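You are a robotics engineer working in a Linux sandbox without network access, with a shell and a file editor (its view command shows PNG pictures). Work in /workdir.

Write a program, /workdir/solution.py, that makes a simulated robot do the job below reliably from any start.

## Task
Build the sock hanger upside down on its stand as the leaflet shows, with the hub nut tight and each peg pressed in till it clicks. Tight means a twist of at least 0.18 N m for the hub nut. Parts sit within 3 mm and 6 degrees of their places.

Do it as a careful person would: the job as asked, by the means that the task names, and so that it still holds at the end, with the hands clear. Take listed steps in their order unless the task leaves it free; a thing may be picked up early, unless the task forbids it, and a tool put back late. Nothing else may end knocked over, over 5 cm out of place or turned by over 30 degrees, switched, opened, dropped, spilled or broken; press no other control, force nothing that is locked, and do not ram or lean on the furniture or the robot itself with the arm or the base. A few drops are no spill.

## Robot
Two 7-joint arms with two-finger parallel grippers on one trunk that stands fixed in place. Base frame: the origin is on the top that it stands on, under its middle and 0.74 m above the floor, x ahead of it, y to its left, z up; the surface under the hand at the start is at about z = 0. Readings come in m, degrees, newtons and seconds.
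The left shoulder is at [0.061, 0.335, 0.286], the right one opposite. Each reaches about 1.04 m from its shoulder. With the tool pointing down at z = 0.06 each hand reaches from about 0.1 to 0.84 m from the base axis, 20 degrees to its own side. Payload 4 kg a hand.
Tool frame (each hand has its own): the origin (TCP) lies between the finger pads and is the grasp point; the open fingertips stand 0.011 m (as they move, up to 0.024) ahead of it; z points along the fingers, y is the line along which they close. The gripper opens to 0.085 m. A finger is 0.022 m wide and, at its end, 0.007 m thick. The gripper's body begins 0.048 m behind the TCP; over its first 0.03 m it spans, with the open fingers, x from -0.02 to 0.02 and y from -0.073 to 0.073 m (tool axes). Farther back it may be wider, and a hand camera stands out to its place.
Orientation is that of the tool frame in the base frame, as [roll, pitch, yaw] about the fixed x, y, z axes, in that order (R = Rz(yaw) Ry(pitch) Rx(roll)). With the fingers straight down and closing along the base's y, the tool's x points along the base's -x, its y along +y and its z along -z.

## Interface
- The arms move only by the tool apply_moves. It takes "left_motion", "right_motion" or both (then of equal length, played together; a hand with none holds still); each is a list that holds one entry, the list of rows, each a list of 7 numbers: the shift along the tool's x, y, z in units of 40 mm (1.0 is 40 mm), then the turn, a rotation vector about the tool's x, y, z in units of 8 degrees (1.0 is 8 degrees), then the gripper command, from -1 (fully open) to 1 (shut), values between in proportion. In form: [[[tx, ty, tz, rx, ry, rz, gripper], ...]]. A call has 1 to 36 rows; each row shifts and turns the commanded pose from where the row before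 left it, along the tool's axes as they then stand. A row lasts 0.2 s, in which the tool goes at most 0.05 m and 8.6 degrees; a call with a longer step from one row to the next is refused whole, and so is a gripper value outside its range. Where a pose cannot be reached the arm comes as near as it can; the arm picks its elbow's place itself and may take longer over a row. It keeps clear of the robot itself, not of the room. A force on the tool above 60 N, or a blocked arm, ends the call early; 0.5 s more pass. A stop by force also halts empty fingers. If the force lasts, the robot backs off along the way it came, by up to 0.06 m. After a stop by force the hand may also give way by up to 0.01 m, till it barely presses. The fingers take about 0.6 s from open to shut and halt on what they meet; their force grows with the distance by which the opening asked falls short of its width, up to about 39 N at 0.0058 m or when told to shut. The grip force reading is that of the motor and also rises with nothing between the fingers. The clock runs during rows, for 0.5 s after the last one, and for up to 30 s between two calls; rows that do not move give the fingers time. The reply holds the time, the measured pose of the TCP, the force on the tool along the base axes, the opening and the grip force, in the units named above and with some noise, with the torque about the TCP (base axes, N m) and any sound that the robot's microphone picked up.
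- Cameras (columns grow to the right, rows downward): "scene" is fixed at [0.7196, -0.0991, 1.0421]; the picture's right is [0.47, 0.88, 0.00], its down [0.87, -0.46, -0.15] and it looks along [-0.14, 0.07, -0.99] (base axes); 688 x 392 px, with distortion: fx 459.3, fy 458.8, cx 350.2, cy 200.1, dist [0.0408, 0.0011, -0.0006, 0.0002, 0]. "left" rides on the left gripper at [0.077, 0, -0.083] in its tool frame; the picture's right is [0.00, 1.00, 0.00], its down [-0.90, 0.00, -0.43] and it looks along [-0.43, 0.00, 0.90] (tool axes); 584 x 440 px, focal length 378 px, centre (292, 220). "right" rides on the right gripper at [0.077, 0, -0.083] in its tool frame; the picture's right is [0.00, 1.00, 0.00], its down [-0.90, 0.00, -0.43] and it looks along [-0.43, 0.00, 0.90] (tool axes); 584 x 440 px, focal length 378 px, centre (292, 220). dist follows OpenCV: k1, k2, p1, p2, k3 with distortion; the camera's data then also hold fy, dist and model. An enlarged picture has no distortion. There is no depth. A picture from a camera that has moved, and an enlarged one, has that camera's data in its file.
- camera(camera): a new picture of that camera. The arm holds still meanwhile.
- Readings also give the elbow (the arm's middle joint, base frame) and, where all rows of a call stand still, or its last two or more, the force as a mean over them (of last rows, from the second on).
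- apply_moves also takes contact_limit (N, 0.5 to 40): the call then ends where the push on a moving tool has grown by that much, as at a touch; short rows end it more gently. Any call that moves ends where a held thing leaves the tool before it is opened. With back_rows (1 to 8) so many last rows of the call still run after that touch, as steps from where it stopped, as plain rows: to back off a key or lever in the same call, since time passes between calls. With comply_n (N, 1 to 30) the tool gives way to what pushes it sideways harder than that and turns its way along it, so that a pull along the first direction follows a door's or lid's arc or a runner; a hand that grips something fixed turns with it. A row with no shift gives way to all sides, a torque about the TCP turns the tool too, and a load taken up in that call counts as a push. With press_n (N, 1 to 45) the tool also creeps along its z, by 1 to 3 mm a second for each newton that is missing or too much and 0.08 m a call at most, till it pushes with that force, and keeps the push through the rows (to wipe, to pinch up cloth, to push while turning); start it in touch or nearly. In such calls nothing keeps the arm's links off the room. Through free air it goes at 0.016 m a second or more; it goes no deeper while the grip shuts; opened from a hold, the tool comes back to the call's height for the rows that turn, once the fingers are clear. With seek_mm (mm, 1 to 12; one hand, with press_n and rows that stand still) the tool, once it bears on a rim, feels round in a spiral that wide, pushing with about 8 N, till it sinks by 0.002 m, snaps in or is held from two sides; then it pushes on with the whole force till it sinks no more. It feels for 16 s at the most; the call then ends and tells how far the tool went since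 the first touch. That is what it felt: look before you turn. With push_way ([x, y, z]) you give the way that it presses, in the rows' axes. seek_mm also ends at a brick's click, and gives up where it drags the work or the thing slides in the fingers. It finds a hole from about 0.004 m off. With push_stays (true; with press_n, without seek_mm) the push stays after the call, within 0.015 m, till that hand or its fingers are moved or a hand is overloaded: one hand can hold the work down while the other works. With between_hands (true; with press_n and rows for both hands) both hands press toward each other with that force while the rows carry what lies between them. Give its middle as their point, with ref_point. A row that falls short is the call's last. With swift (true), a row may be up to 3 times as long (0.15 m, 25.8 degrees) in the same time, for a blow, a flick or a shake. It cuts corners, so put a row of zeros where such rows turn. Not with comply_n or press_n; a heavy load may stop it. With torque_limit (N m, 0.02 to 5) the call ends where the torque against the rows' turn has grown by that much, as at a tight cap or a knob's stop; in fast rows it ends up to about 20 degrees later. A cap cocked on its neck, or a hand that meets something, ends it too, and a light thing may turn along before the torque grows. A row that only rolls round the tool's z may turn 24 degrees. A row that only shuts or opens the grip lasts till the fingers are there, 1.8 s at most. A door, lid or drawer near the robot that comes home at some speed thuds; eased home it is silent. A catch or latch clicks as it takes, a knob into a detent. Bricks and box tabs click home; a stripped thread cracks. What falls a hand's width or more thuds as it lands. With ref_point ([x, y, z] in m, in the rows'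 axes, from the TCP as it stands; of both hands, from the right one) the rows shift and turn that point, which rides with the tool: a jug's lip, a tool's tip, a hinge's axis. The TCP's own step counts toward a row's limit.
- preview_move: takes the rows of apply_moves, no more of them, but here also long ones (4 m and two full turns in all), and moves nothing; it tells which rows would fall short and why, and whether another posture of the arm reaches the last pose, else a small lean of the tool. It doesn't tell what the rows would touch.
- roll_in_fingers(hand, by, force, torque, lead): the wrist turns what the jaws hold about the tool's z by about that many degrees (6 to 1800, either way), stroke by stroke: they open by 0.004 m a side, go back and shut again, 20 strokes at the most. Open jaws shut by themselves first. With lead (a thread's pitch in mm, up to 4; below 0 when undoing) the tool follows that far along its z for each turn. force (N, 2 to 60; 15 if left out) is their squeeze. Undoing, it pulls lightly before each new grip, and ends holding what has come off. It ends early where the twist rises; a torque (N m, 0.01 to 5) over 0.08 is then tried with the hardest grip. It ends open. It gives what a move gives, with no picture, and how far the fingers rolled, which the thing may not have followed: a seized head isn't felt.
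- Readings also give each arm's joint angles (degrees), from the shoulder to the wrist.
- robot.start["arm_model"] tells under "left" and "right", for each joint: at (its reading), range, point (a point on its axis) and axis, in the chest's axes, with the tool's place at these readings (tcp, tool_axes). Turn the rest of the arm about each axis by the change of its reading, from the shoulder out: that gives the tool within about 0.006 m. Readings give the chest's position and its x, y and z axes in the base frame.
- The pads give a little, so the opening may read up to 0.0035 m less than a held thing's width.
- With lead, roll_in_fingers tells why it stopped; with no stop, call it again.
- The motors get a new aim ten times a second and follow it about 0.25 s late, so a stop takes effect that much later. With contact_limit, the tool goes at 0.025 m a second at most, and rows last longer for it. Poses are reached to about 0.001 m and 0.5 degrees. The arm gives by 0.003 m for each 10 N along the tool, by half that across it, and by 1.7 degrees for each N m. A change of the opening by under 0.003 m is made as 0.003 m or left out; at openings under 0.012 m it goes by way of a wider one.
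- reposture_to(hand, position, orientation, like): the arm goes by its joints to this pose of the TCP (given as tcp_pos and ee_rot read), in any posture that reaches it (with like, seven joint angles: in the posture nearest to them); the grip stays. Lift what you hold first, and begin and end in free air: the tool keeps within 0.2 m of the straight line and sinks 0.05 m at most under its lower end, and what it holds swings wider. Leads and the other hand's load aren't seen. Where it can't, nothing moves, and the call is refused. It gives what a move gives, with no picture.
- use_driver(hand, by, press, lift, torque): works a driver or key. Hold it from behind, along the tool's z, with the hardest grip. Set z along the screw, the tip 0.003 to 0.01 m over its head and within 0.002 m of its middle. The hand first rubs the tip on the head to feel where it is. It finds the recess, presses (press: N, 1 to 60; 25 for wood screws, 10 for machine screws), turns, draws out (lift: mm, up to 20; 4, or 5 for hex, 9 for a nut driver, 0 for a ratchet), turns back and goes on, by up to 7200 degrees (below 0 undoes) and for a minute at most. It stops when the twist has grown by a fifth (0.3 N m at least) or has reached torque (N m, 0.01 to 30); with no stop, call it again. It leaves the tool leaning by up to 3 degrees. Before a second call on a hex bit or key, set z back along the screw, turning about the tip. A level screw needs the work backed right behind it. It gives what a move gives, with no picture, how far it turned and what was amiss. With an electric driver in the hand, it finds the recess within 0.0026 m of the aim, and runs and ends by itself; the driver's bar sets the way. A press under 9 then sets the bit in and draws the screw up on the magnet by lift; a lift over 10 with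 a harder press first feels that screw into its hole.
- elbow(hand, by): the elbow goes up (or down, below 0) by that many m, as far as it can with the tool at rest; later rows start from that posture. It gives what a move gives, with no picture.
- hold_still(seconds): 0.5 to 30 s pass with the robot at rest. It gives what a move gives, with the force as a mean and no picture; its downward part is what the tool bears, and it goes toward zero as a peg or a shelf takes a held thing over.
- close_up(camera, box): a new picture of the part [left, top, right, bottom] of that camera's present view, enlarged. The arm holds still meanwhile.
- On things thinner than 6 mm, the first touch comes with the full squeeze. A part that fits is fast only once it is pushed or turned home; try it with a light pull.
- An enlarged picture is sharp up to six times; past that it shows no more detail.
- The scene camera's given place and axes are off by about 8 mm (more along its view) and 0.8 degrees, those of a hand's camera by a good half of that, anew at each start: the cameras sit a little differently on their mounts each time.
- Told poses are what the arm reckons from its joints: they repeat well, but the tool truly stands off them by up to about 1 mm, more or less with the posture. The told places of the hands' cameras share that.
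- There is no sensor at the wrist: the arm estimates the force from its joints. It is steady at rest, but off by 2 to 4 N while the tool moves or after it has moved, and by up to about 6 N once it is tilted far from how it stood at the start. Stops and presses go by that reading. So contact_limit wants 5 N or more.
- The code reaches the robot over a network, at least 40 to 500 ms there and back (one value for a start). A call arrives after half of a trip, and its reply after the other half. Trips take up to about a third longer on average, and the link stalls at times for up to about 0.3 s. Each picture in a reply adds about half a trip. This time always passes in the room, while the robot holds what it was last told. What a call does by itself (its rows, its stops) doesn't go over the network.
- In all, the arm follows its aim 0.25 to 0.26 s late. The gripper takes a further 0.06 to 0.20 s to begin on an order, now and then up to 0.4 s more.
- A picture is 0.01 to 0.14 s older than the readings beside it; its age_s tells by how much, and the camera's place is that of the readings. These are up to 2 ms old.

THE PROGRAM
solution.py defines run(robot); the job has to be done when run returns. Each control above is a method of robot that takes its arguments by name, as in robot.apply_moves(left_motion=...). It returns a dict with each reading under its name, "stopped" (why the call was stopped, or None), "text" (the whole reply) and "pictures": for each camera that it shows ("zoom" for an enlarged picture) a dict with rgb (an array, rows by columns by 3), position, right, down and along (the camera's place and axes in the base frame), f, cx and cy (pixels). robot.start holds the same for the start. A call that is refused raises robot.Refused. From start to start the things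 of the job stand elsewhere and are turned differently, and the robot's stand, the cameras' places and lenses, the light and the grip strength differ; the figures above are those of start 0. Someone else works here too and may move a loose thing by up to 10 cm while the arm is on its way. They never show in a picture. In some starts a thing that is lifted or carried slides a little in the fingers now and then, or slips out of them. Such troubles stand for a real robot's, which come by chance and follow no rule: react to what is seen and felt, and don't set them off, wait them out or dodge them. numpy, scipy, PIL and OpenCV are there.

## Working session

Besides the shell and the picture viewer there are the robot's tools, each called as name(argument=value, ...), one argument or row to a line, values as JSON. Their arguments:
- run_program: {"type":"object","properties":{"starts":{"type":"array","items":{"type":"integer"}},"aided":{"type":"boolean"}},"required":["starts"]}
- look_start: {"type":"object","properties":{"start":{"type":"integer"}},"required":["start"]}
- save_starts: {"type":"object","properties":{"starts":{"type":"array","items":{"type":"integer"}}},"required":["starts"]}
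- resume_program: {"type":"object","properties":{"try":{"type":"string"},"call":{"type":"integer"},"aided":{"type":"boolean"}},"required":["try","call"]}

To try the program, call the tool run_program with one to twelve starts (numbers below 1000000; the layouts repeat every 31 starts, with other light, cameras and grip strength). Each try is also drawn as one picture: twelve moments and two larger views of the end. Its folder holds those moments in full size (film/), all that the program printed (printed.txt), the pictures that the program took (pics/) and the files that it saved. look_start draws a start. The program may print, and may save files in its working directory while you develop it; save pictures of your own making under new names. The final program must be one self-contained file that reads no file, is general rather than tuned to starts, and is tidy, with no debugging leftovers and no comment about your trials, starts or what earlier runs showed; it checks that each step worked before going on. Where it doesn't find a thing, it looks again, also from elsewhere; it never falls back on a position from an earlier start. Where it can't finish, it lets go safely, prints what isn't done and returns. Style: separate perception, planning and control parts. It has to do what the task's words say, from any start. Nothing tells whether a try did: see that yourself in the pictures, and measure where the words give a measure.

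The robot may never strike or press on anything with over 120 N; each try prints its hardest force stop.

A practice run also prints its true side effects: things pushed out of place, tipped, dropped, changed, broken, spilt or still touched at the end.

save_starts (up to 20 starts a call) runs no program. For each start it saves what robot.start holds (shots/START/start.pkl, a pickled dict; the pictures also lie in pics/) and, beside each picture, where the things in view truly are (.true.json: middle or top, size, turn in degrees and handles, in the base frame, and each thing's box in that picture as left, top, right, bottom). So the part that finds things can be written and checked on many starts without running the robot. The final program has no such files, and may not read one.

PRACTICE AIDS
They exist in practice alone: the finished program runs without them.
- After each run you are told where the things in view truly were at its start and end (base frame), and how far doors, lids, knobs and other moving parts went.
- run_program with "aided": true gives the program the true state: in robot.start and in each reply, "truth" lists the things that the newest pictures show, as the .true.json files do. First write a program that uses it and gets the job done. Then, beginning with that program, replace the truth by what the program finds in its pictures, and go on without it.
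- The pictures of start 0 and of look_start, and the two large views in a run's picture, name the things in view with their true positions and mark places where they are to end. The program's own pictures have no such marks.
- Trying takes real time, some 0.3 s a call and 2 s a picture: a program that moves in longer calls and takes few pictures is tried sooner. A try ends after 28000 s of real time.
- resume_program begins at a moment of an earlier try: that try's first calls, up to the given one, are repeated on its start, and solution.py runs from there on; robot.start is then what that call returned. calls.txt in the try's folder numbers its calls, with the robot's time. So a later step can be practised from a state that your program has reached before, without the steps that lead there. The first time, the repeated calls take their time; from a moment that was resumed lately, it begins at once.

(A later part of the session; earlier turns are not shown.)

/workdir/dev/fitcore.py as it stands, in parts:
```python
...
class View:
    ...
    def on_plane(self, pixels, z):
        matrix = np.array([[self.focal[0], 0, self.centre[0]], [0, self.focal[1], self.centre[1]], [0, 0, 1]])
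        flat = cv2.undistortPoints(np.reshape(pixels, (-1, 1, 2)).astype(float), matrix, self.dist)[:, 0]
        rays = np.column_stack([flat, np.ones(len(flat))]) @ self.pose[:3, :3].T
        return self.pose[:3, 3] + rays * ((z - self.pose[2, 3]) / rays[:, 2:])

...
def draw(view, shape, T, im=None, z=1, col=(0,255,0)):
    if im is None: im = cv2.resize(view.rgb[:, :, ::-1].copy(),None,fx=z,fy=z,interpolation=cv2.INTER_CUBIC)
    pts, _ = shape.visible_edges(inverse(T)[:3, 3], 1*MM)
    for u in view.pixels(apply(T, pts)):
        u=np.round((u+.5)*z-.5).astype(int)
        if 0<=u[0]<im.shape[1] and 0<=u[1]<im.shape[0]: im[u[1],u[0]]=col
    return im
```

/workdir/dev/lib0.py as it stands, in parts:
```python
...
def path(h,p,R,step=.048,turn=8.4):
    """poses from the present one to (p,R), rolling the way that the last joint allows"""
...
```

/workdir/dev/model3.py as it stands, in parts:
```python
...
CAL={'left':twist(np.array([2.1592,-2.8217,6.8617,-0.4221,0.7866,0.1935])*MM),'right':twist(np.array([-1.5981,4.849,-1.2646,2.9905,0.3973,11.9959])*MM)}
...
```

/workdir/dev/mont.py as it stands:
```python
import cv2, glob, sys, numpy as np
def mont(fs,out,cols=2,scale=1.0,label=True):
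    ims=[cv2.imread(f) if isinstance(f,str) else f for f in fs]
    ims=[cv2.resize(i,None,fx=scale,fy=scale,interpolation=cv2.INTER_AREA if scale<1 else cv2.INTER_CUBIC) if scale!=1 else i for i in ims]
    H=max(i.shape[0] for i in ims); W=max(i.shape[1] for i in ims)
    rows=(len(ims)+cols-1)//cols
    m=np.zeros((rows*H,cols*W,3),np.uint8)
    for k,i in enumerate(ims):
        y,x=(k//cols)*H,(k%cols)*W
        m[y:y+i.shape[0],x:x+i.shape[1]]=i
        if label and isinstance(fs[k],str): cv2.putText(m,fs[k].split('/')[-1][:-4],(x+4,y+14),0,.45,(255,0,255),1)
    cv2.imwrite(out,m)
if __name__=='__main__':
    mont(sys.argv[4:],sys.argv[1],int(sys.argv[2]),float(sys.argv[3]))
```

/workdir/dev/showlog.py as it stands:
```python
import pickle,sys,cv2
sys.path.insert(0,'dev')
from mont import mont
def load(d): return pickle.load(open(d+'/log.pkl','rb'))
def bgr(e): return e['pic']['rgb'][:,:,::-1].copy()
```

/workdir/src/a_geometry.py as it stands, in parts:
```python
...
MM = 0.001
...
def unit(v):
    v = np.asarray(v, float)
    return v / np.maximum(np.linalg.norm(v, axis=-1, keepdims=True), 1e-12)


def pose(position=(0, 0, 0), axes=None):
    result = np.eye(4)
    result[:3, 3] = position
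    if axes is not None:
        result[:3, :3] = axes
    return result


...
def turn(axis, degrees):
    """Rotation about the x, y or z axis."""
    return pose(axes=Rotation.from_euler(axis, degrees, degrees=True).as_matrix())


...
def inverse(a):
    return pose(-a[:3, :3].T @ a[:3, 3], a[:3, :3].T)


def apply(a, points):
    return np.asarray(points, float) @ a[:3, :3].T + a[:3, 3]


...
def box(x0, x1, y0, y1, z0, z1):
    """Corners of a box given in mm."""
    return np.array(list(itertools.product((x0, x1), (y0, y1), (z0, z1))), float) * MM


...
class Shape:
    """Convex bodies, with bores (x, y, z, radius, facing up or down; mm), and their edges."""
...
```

View /workdir/pics/scenes.png

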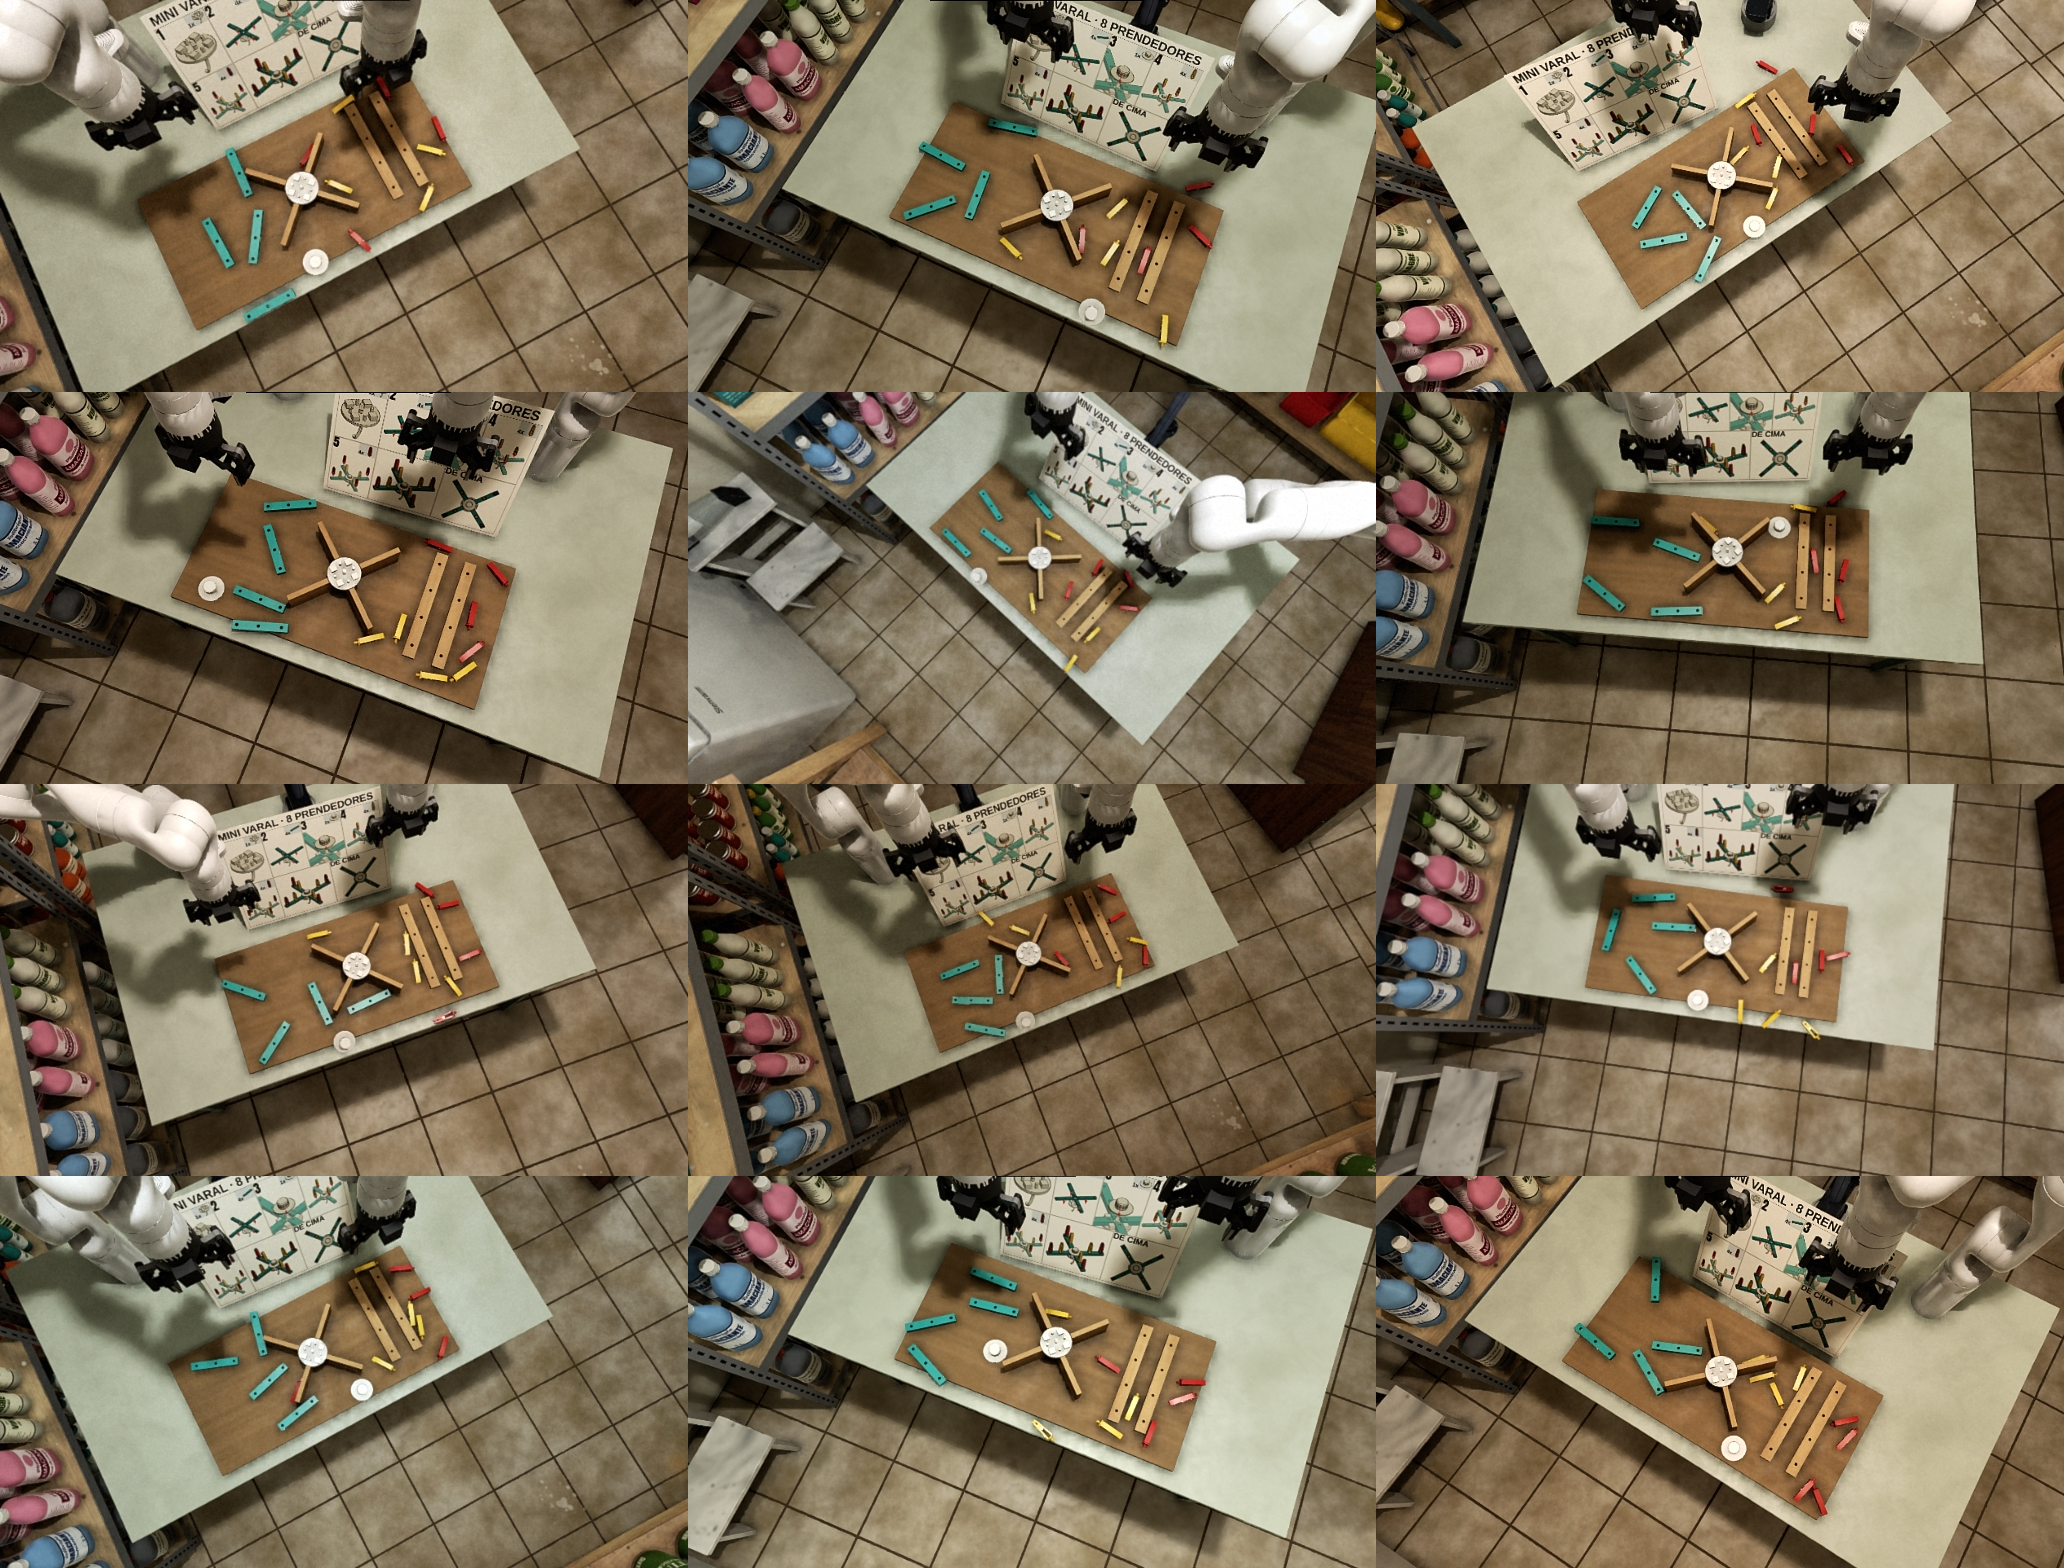

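```bash
cd /workdir; export OMP_NUM_THREADS=1; cat > dev/t3.py <<'EOF'
import sys; sys.path.insert(0,'dev')
from fitcore import *
from showlog import *
exec(open('dev/model3.py').read())
L9=load('runs/009_start3'); L8=load('runs/008_start3')
es=[L9[4],L9[8],L8[28],L8[27],L8[24],L8[30],L8[12]]
vs=[View(e['pic'],CAL[e['hand']]) for e in es]
B=pose([.505,-.01,.012])@turn('z',90)
def rail(u,hw,hl,h,v=0): return Shape([box(u-hw,u+hw,v-hl,v+hl,0,h)])
ims=[]
for v in vs:
    im=None
    for u in (185,245):
        im=draw(v,rail(u,11,125,12),inverse(v.pose)@B,im)
    im=draw(v,Shape([box(-350,350,-165,165,-12,0)]),inverse(v.pose)@B,im,col=(255,0,0))
    ims.append(im)
mont(ims,'pics/t3.png',cols=3)
EOF
python dev/t3.py
```

```text
(no output)
```

View /workdir/pics/t3.png

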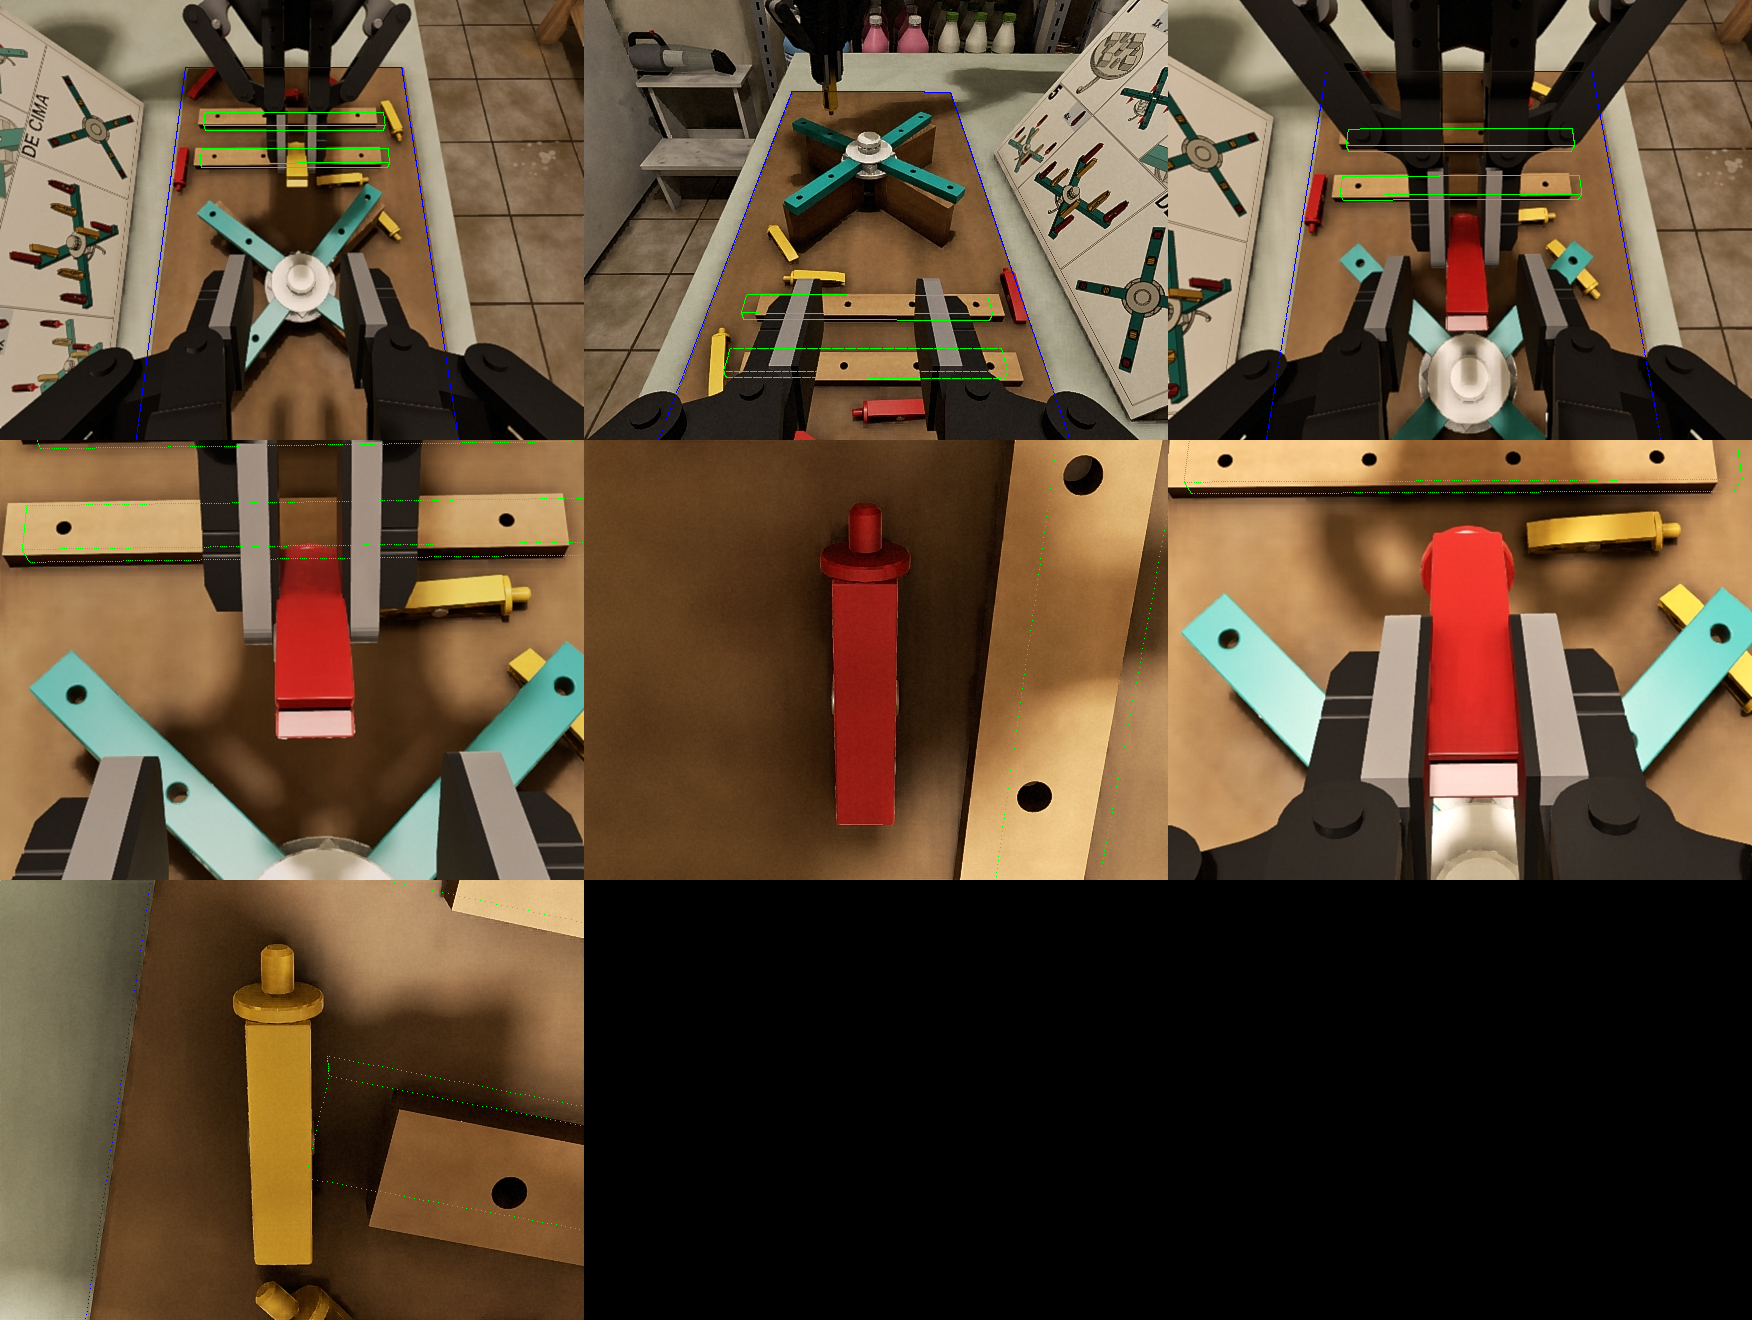

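```bash
cd /workdir; export OMP_NUM_THREADS=1; cat > dev/t3.py <<'EOF'
import sys; sys.path.insert(0,'dev')
from fitcore import *
from showlog import *
exec(open('dev/model3.py').read())
L9=load('runs/009_start3'); L8=load('runs/008_start3')
es=[L9[4],L9[8],L8[28],L8[27],L8[24],L8[30],L8[12]]
vs=[View(e['pic'],CAL[e['hand']]) for e in es]
B=pose([.505,-.01,.012])@turn('z',90)
def tri(obs):
    A=np.zeros((3,3)); b=np.zeros(3)
    for v,u in obs:
        o=v.pose[:3,3]; d=unit(v.on_plane(np.array(u,float),0)[0]-o); M=np.eye(3)-np.outer(d,d); A+=M; b+=M@o
    return apply(inverse(B),np.linalg.solve(A,b))*1000
print('hole rail1 near robot',tri([(vs[3],(64,87)),(vs[5],(57,21)),(vs[1],(392,304)),(vs[2],(190,186))]))
print('hole rail1 2',tri([(vs[5],(201,19)),(vs[1],(328,304))]))
print('hole rail1 3',tri([(vs[5],(345,18)),(vs[1],(264,304))]))
print('hole rail2 2',tri([(vs[4],(450,356)),(vs[1],(333,366))]))
print('hole rail2 3',tri([(vs[4],(499,35)),(vs[1],(260,366))]))
for h in (10,12,14,16):
    print(h,[ (apply(inverse(B),vs[i].on_plane(np.array(u,float),.012+h/1000))[0,:2]*1000).round(1) for i,u in ((3,(8,63)),(3,(3,116)),(3,(564,53)),(3,(569,106)),(6,(399,229)),(6,(369,345)),(6,(453,30)),(4,(430,0)),(4,(578,0)),(6,(509,312)))])
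print((apply(inverse(B),vs[3].on_plane(np.array([(4,126),(566,115)],float),.012))*1000).round(1))
EOF
python dev/t3.py
```

```text
hole rail1 near robot [185.0933 108.6186  10.8867]
hole rail1 2 [185.3285  44.4751  11.4955]
hole rail1 3 [185.2939 -20.7045  11.5187]
hole rail2 2 [250.5428  46.0634  11.3653]
hole rail2 3 [250.2017 -19.0481  10.1912]
10 [array([198.5, 133.9]), array([171.7, 133.6]), array([ 199.8, -115.3]), array([ 173. , -114.4]), array([ 238.7, -109.7]), array([ 264.8, -109.6]), array([ 199. , -109.4]), array([263.4, -24.1]), array([236.9, -26.1]), array([251.7, -83.4])]
12 [array([197.3, 133.3]), array([170.7, 132.9]), array([ 198.6, -114.6]), array([ 171.9, -113.8]), array([ 237.9, -110.1]), array([ 263.9, -110. ]), array([ 198.7, -109.8]), array([263.6, -24.5]), array([237.4, -26.5]), array([250.9, -84. ])]
14 [array([196.1, 132.6]), array([169.6, 132.3]), array([ 197.4, -114. ]), array([ 170.8, -113.2]), array([ 237.2, -110.4]), array([ 262.9, -110.3]), array([ 198.3, -110.2]), array([263.9, -24.8]), array([237.9, -26.8]), array([250. , -84.6])]
16 [array([194.9, 131.9]), array([168.5, 131.6]), array([ 196.2, -113.4]), array([ 169.8, -112.5]), array([ 236.5, -110.8]), array([ 261.9, -110.7]), array([ 198. , -110.5]), array([264.2, -25.2]), array([238.4, -27.1]), array([249.2, -85.2])]
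[[ 172.   135.9    0. ]
 [ 173.8 -115.7    0. ]]
```

```bash
cd /workdir; export OMP_NUM_THREADS=1; cat > dev/t4.py <<'EOF'
import sys,json,pickle; sys.path.insert(0,'dev')
from fitcore import *
from showlog import *
exec(open('dev/model3.py').read())
L9=load('runs/009_start3'); L5=load('runs/005_start3')
print([(i,e['tag'],e['hand']) for i,e in enumerate(L5)])
es=[L9[4],L9[8]]
vs=[View(e['pic'],CAL[e['hand']]) for e in es]
S=Shape([np.array([(x,y,z) for y in(-210,210) for x,z in((96.5,0),(-96.5,0),(-96.5,265))])*MM])
ims=[draw(v,S,inverse(v.pose)@pose([.194,.063,0])@turn('z',3)) for v in vs]
for i in (1,2,3,6):
    st=pickle.load(open('shots/%d/start.pkl'%i,'rb'))
    t=[t for t in json.load(open('shots/%d/pics/000_scene.true.json'%i))['things'] if 'leaflet' in t['name']][0]
    for c in ('scene',) if i!=2 else ('scene','right','left'):
        v=View(st['pictures'][c]); ims.append(draw(v,S,inverse(v.pose)@pose(t['centre'][:2]+[0])@turn('z',t['yaw']-90)))
mont(ims,'pics/t3.png',cols=3)
EOF
python dev/t4.py
```

```text
Traceback (most recent call last):
  File "/workdir/dev/t4.py", line 6, in <module>
    print([(i,e['tag'],e['hand']) for i,e in enumerate(L5)])
                       ~^^^^^^^^
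KeyError: 'hand'
```

View /workdir/pics/t3.png

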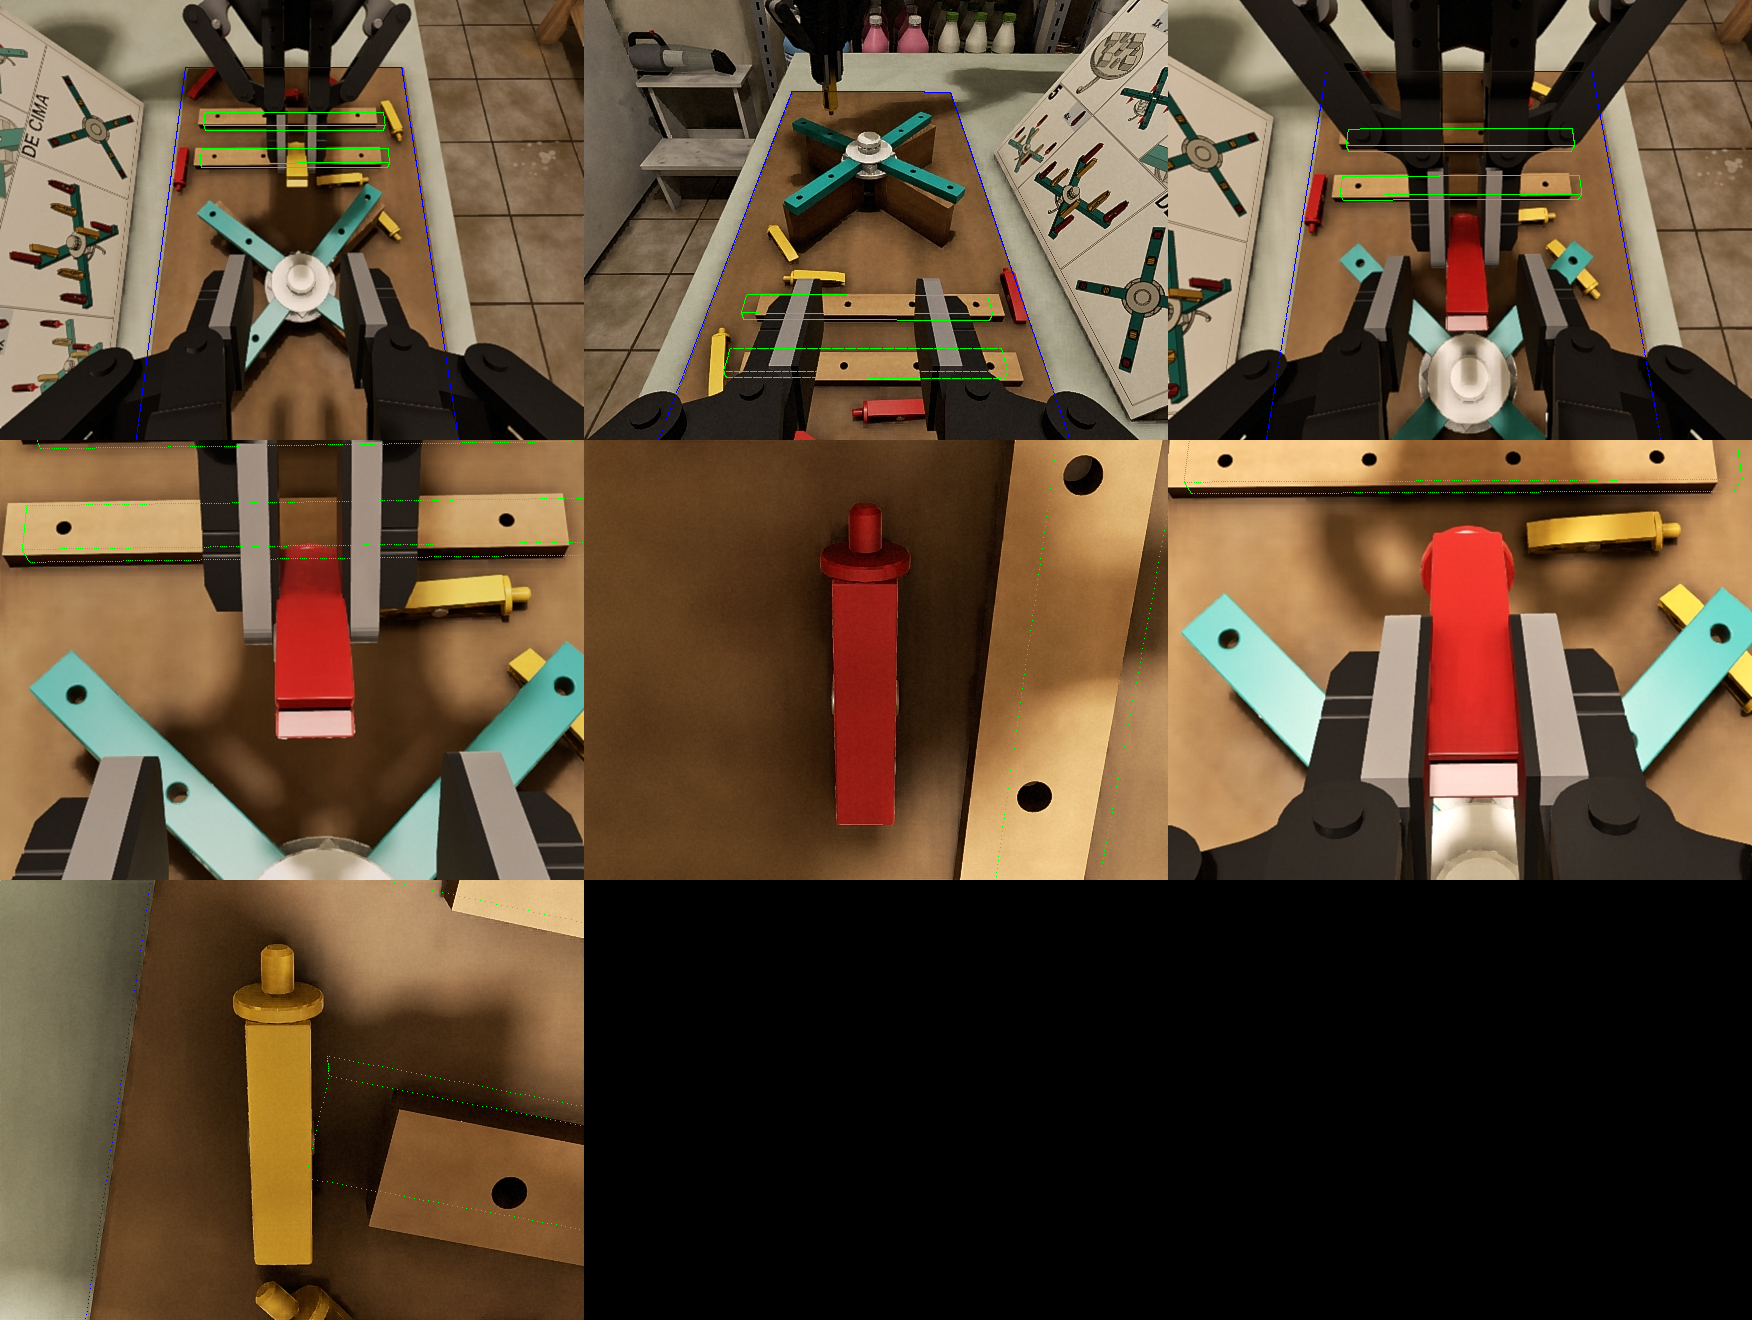

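```bash
cd /workdir; export OMP_NUM_THREADS=1; sed -i "s/^print(\[(i,e\['tag'\],e\['hand'\]).*//" dev/t4.py; sed -i "s#mont(ims,'pics/t3.png',cols=3)#mont(ims,'pics/t4.png',cols=3,scale=.8)#" dev/t4.py; python dev/t4.py
```

```text
(no output)
```

View /workdir/pics/t4.png

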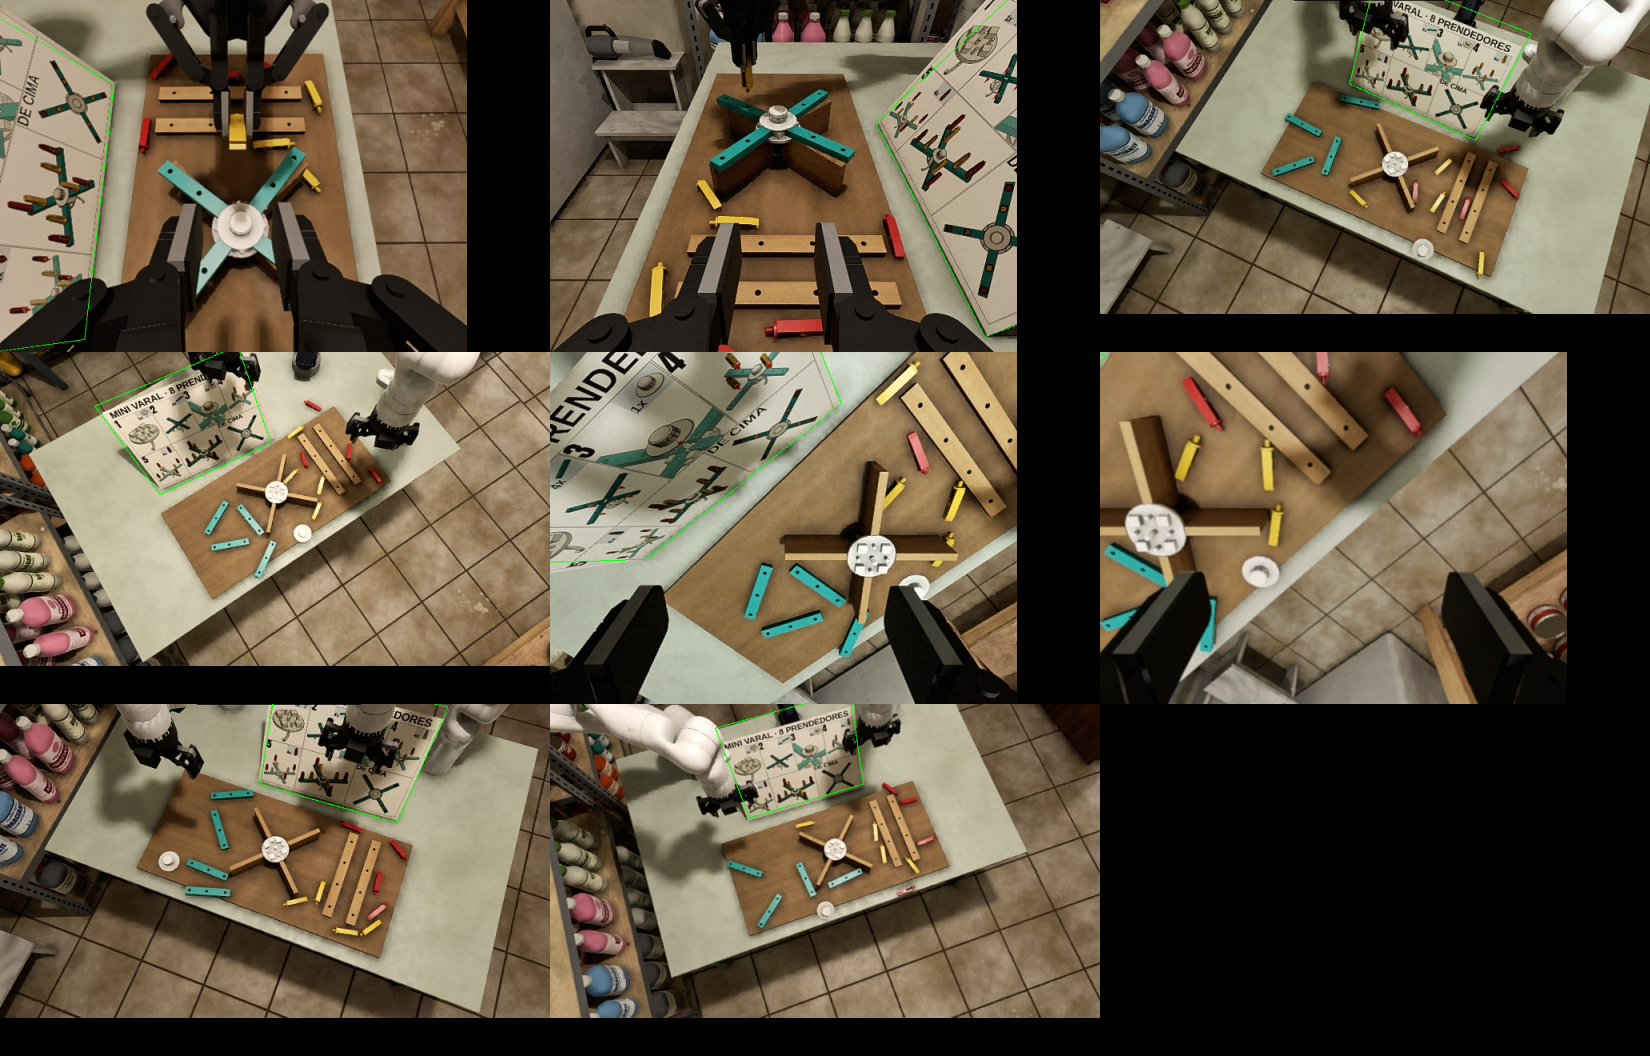

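```bash
cd /workdir; sed -n 1,40p dev/dims.py; python - <<'EOF'
import sys; sys.path.insert(0,'dev')
from showlog import *
import numpy as np
for d in ('005_start3','006_start0','006_start4','006_start8'):
    L=load('runs/'+d); print(d,len(L),L[0].keys())
    print([ (e['tag'],e.get('hand')) for e in L])
EOF
tail -n 32 runs/006_start4/solution.py; python -c "
import pickle
s=pickle.load(open('/workdir/shots/3/start.pkl','rb')); print(s.keys()); print({k:(v if k!='rgb' else v.shape) for k,v in s['pictures']['scene'].items()}); print({k:(v if k!='rgb' else v.shape) for k,v in s['pictures']['left'].items()})"; cat runs/009_start3/pics/*zoom.json | head -c 1500
```

```text
from fitcore import *
from showlog import *
from scipy.spatial import cKDTree
import json
def loadpng(base):
    p=json.load(open(base+'.json')); p['rgb']=cv2.imread(base+'.png')[:,:,::-1].copy(); return p
def refine(build,D,free,views,Ts,reaches,pose_spread=(.003,)*3+(.03,)*3):
    D=dict(D); Ts=list(Ts)
    for reach in reaches:
        S=build(D); Sp=[build({**D,k:D[k]+.02}) for k in free]
        A=np.eye(len(free))*1.; b=np.zeros(len(free)); sc=[]
        for i,v in enumerate(views):
            y,s=fit_edges([(v,S)],lambda y:[Ts[i]@twist(y)],pose_spread,[reach*MM]*2,spacing=.8*MM); Ts[i]=T=Ts[i]@twist(y); sc.append(s)
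            pts,nrm,tg,st,px,scale=measure(v,S,T,reach*MM,.8*MM)
            r=((v.pixels(apply(T,pts))-tg)*nrm).sum(1)
            eye=inverse(T)[:3,3]; J=[]
            for s2 in Sp:
                q,w=s2.visible_edges(eye,.8*MM); d,j=cKDTree(q).query(pts)
                q2=q[j]+w[j]*((pts-q[j])*w[j]).sum(1)[:,None]
                dd=((v.pixels(apply(T,q2))-tg)*nrm).sum(1)-r
                dd[np.linalg.norm(q2-pts,axis=1)>.06*MM]=0
                J.append(dd/.02)
            Jp=np.column_stack([(((v.pixels(apply(T@twist(e*1e-3*np.array(pose_spread)),pts))-tg)*nrm).sum(1)-r)/1e-3 for e in np.eye(6)])
            J=np.column_stack(J); w=np.minimum(st/.25,1)**2/(1+(r/(px/2.5))**2)**2
            Hp=np.linalg.inv(Jp.T@(Jp*w[:,None])+np.eye(6)*4); C=J.T@(Jp*w[:,None])
            A+=J.T@(J*w[:,None])-C@Hp@C.T; b+=J.T@(w*r)-C@Hp@(Jp.T@(w*r))
        dx=-np.linalg.solve(A,b)
        for k,e in zip(free,dx): D[k]+=float(np.clip(e,-reach,reach))
    print({k:round(v,2) for k,v in D.items()},np.round(sc,2))
    return D,Ts
def hubS(d):
    return Shape([lathe((d['R'],-d['th']),(d['R'],-d['ch']),(d['R']-d['ch'],0),sides=48)]+fourfold(box(d['b0'],d['b1'],d['b0'],d['b1'],0,d['bh']))+fourfold(lathe((d['pw'],0),(d['pw'],d['ph']-1),(d['pw']-1,d['ph']),x=d['pr'],sides=16))+[lathe((d['sw'],0),(d['sw'],d['sh']-1),(d['sw']-1,d['sh']),sides=16)]+fourfold(box(d['w0'],d['w1'],-d['ww'],d['ww'],-.01+d['wz'],d['wz'])))
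def armS(d):
    return Shape([box(-60.5,60.5,-d['w'],d['w'],-12,0)],[(d['h0'],0,0,d['r0'],1),(d['h1'],0,0,d['r1'],1),(d['h2'],0,0,d['r2'],1)])
def pegS(d):
    body=np.array([(sx*t,sy*d['w'],z) for t,z in ((d['t0'],-33.5),(d['t1'],d['z1']),(d['t2'],d['z2'])) for sx in(-1,1) for sy in(-1,1)])*MM
    return Shape([body,lathe((d['cr'],d['z2']),(d['cr'],d['z3'])),lathe((d['sr'],d['z3']),(d['sr'],32.7),(d['sr']-.8,33.5),sides=16)])
def nutS(d):
    return Shape([lathe((29,0),(29,d['fh']),sides=48),lathe((d['kr'],d['fh']),(d['kr'],d['kh']-d['kc']),(d['kr']-d['kc'],d['kh']),sides=32)])
def calib(L,hand,S):
005_start3 42 dict_keys(['tag', 'truth'])
[('truth', None), ('scene', None), ('hub', 'left'), ('hub', 'left'), ('hub', 'left'), ('hub', 'left'), ('hubzoom', 'left'), ('hub', 'left'), ('hub', 'left'), ('partfull', 'left'), ('part', 'left'), ('partfull', 'left'), ('part', 'left'), ('partfull', 'left'), ('part', 'left'), ('partfull', 'left'), ('part', 'left'), ('partfull', 'left'), ('part', 'left'), ('partfull', 'left'), ('part', 'left'), ('partfull', 'left'), ('part', 'left'), ('partfull', 'left'), ('part', 'left'), ('hub', 'right'), ('hub', 'right'), ('hub', 'right'), ('hub', 'right'), ('hubzoom', 'right'), ('hub', 'right'), ('hub', 'right'), ('partfull', 'right'), ('part', 'right'), ('partfull', 'right'), ('part', 'right'), ('partfull', 'right'), ('part', 'right'), ('partfull', 'right'), ('part', 'right'), ('partfull', 'right'), ('part', 'right')]
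006_start0 25 dict_keys(['tag', 'truth'])
[('truth', None), ('scene', None), ('hub', 'left'), ('hub', 'left'), ('hub', 'left'), ('hubzoom', 'left'), ('hub', 'left'), ('part', 'left'), ('part', 'left'), ('part', 'left'), ('part', 'left'), ('part', 'left'), ('part', 'left'), ('part', 'left'), ('part', 'left'), ('hub', 'right'), ('hub', 'right'), ('hub', 'right'), ('hubzoom', 'right'), ('hub', 'right'), ('part', 'right'), ('part', 'right'), ('part', 'right'), ('part', 'right'), ('part', 'right')]
006_start4 25 dict_keys(['tag', 'truth'])
[('truth', None), ('scene', None), ('hub', 'left'), ('hub', 'left'), ('hub', 'left'), ('hubzoom', 'left'), ('hub', 'left'), ('part', 'left'), ('part', 'left'), ('part', 'left'), ('part', 'left'), ('part', 'left'), ('part', 'left'), ('part', 'left'), ('hub', 'right'), ('hub', 'right'), ('hub', 'right'), ('hubzoom', 'right'), ('hub', 'right'), ('part', 'right'), ('part', 'right'), ('part', 'right'), ('part', 'right'), ('part', 'right'), ('part', 'right')]
006_start8 25 dict_keys(['tag', 'truth'])
[('truth', None), ('scene', None), ('hub', 'left'), ('hub', 'left'), ('hub', 'left'), ('hubzoom', 'left'), ('hub', 'left'), ('part', 'left'), ('part', 'left'), ('part', 'left'), ('part', 'left'), ('part', 'left'), ('part', 'left'), ('part', 'left'), ('part', 'left'), ('hub', 'right'), ('hub', 'right'), ('hub', 'right'), ('hubzoom', 'right'), ('hub', 'right'), ('part', 'right'), ('part', 'right'), ('part', 'right'), ('part', 'right'), ('part', 'right')]
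def fly(h,p,R,swift=False):
    t0=h.r['t']
    poses,q7=path(h,p,R,turn=20 if swift else 8.4); rows=torows(h,poses); n=len(rows)
    while rows:
        r=h.raw(rows[:36],**({'swift':True} if swift else {})); rows=rows[36:]
        if r['stopped']: print('STOP',r['stopped']); break
    print(h.name,'fly n',n,'dt %.1f'%(r['t']-t0),'t',r['t'],'err',((h.p-p)*1000).round(1),'%.2f'%np.degrees(Rot.from_matrix(h.R.T@R).magnitude()),'q7',round(q7),h.q)
    return r
def run(robot):
    L=Hand(robot,'left'); Rr=Hand(robot,'right')
    truth=robot.start['truth']
    LOG.append(dict(tag='truth',truth=truth))
    park={'left':[.42,.42,.36],'right':[.42,-.42,.36]}
    for h,sg in ((L,1),(Rr,-1)):
        if h.q[1]<0: repost(h,park[h.name],down(180+sg*30))
        else: fly(h,park[h.name],down(180+sg*30))
    log('scene',None,robot.camera(camera='scene')['pictures']['scene'])
    hub=np.array([t['centre'] for t in truth if t['name']=='hanger hub'][0]); hub[2]=.08
    for h,sg in ((L,1),(Rr,-1)):
        for yaw in (180,270,0) if sg>0 else (180,90,0):
            fly(h,hub+[0,0,.12],down(yaw),True); log('hub',h,h.pic())
        log('hubzoom',h,h.zoom(hub,.1))
        for z,x in (([.35,-sg*.35,-1],[1,0,0]),):
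            R=frame(z,x); fly(h,hub-R[:,2]*.13,R); log('hub',h,h.pic())
        for t in truth:
            if t['name'] not in ('hanger arm','swivel peg','hub nut'): continue
            c=np.array(t['centre'])
            if (c[1]>hub[1]-.02)!=(sg>0): continue
            fly(h,[c[0],c[1],.15],down(t['yaw']),True)
            log('part',h,h.zoom(c,.15 if t['name']=='hanger arm' else .1),truth=t)
        if sg>0: fly(h,park[h.name],down(180+sg*30),True)
    dump()
dict_keys(['stopped', 'text', 't', 'left_tcp_pos', 'left_ee_rot', 'left_ft_force', 'left_wrist_torque', 'left_finger_gap', 'left_finger_force', 'left_joint angles', 'left_elbow', 'right_tcp_pos', 'right_ee_rot', 'right_ft_force', 'right_wrist_torque', 'right_finger_gap', 'right_finger_force', 'right_joint angles', 'right_elbow', 'chest position', 'chest axes', 'pictures', 'arm_model'])
{'position': array([0.815, 0.114, 1.059]), 'right': array([-0.3486,  0.9373,  0.    ]), 'down': array([ 0.8972,  0.3337, -0.2893]), 'along': array([-0.2712, -0.1009, -0.9572]), 'f': 489.5, 'cx': 350.2, 'cy': 200.1, 'fy': 488.9, 'dist': array([ 0.0408,  0.0011, -0.0006,  0.0002,  0.    ]), 'model': 'radial', 'age_s': 0.033, 'rgb': (392, 688, 3)}
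{'position': array([0.2829, 0.1076, 0.4352]), 'right': array([1.0e-04, 1.0e+00, 1.1e-03]), 'down': array([ 9.030e-01, -5.000e-04,  4.299e-01]), 'along': array([ 0.4299,  0.001 , -0.903 ]), 'f': 377.7, 'cx': 292.0, 'cy': 220.0, 'age_s': 0.022, 'rgb': (440, 584, 3)}
{"position": [0.6758, 0.2455, 0.242], "right": [-0.5718, -0.8203, -0.0002], "down": [-0.7381, 0.5144, 0.4365], "along": [-0.358, 0.2497, -0.8997], "f": 1154.1, "cx": 293.5, "cy": 323.9, "age_s": 0.034}{"position": [0.5001, 0.1639, 0.2548], "right": [1.0, -0.0033, -0.001], "down": [-0.0002, -0.3344, 0.9424], "along": [-0.0034, -0.9424, -0.3344], "f": 911.5, "cx": 292.0, "cy": 53.5, "age_s": 0.048}{"position": [0.815, 0.114, 1.059], "right": [-0.3486, 0.9373, 0.0], "down": [0.8972, 0.3337, -0.2893], "along": [-0.2712, -0.1009, -0.9572], "f": 1361.7, "cx": 344.5, "cy": 388.7, "age_s": 0.018}{"position": [0.4988, -0.0023, 0.3747], "right": [1.0, 0.0046, 0.0055], "down": [0.0064, -0.9256, -0.3785], "along": [0.0033, 0.3785, -0.9256], "f": 870.1, "cx": 293.2, "cy": 99.1, "age_s": 0.038}{"position": [0.5011, -0.0021, 0.2642], "right": [0.7075, 0.7067, 0.0093], "down": [0.6324, -0.6388, 0.4382], "along": [0.3156, -0.3042, -0.8988], "f": 662.1, "cx": 299.9, "cy": 199.8, "age_s": 0.019}{"position": [0.5, 0.4074, 0.3489], "right": [-1.0, 0.0004, 0.0044], "down": [-0.0029, 0.6751, -0.7378], "along": [-0.0033, -0.7378, -0.6751], "f": 2769.8, "cx": 611.0, "cy": 909.3, "age_s": 0.046}{"position": [0.5, 0.4074, 0.3489], "right": [-1.0, 0.0003, 0.0044], "down": [-0.003, 0.6751, -0.7378], "along": [-0.0032, -0.7378, -0.675], "f": 2769.8, "cx": 611.0, "cy": 909.3, "age_s": 0.03}{"position": [0.4998, 0.4074, 0.3491], "right": [-1.0, 0.0004, 0.0039], "down": [-0.0026, 0.675, -0.7378], "along": [-
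```

```bash
cd /workdir; sed -n 40,58p dev/dims.py; python - <<'EOF'
import sys; sys.path.insert(0,'dev')
from showlog import *
import numpy as np
L=load('runs/006_start8')
mont([bgr(L[i]) for i in (2,3,4,6,7,8,10,12,13)],'pics/m.png',cols=3,scale=.8)
print({k:v for k,v in L[5]['pic'].items() if k!='rgb'})
EOF
ls runs/009_start3/pics | head -5; cat runs/009_start3/calls.txt | head -5
```

```text
def calib(L,hand,S):
    hub=[t for t in L[0]['truth'] if t['name']=='hanger hub'][0]
    H=pose([*hub['centre'][:2],.076])@turn('z',hub['yaw'])
    vs=[View(e['pic']) for e in L[1:] if e['hand']==hand and e['tag'] in('hub','hubzoom')]
    def place(x): return [inverse(v.told@twist(x[6:]))@H@twist(x[:6]) for v in vs]
    x,sc=fit_edges([(v,S) for v in vs],place,[.003]*3+[.001,.001,.02]+[.005]*3+[.01]*3,np.array([8,6,4,3,2,1.5,1,.7,.7])*MM)
    return vs,place(x),x,H@twist(x[:6]),sc
HD=dict(R=36,th=5,ch=.8,b0=11,b1=24,bh=9,ph=10,pw=3,pr=21.5,sw=4,sh=19,w0=37,w1=131,ww=7,wz=0)
if __name__=='__main__':
    V=[];T=[]
    for d in ('runs/005_start3','runs/006_start0'):
        L=load(d)
        for hand in ('left','right'):
            vs,Ts,x,H,sc=calib(L,hand,hubS(HD)); print(x*1000,sc)
            V+=[vs[0],vs[-1]]+[v for v in vs if v.focal[0]>400]; T+=[Ts[0],Ts[-1]]+[t for v,t in zip(vs,Ts) if v.focal[0]>400]
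    for n in ('010','012','015','017'):
        v=View(loadpng(f'runs/004_start0/pics/{n}_zoom'),twist(x[6:])); V.append(v); T.append(inverse(v.pose)@H)
    D,T=refine(hubS,HD,[k for k in HD if k not in('R',)],V,T,[2,1.5,1,1,.7,.5,.5])
    mont([draw(v,hubS(D),t) for v,t in list(zip(V,T))[-6:]],'pics/a.png',3,1)
{'position': array([ 0.5816, -0.0112,  0.2834]), 'right': array([-0.0013, -1.    ,  0.0027]), 'down': array([-0.9044,  0.0023,  0.4268]), 'along': array([-0.4268, -0.002 , -0.9044]), 'f': 949.6, 'cx': 294.5, 'cy': 296.7, 'age_s': 0.038}
103_right.json
103_right.png
106_scene.json
106_scene.png
115_right.json
1 2.5 s apply_moves
2 6.9 s apply_moves
3 10.4 s apply_moves
4 13.4 s apply_moves
5 16.5 s apply_moves
```

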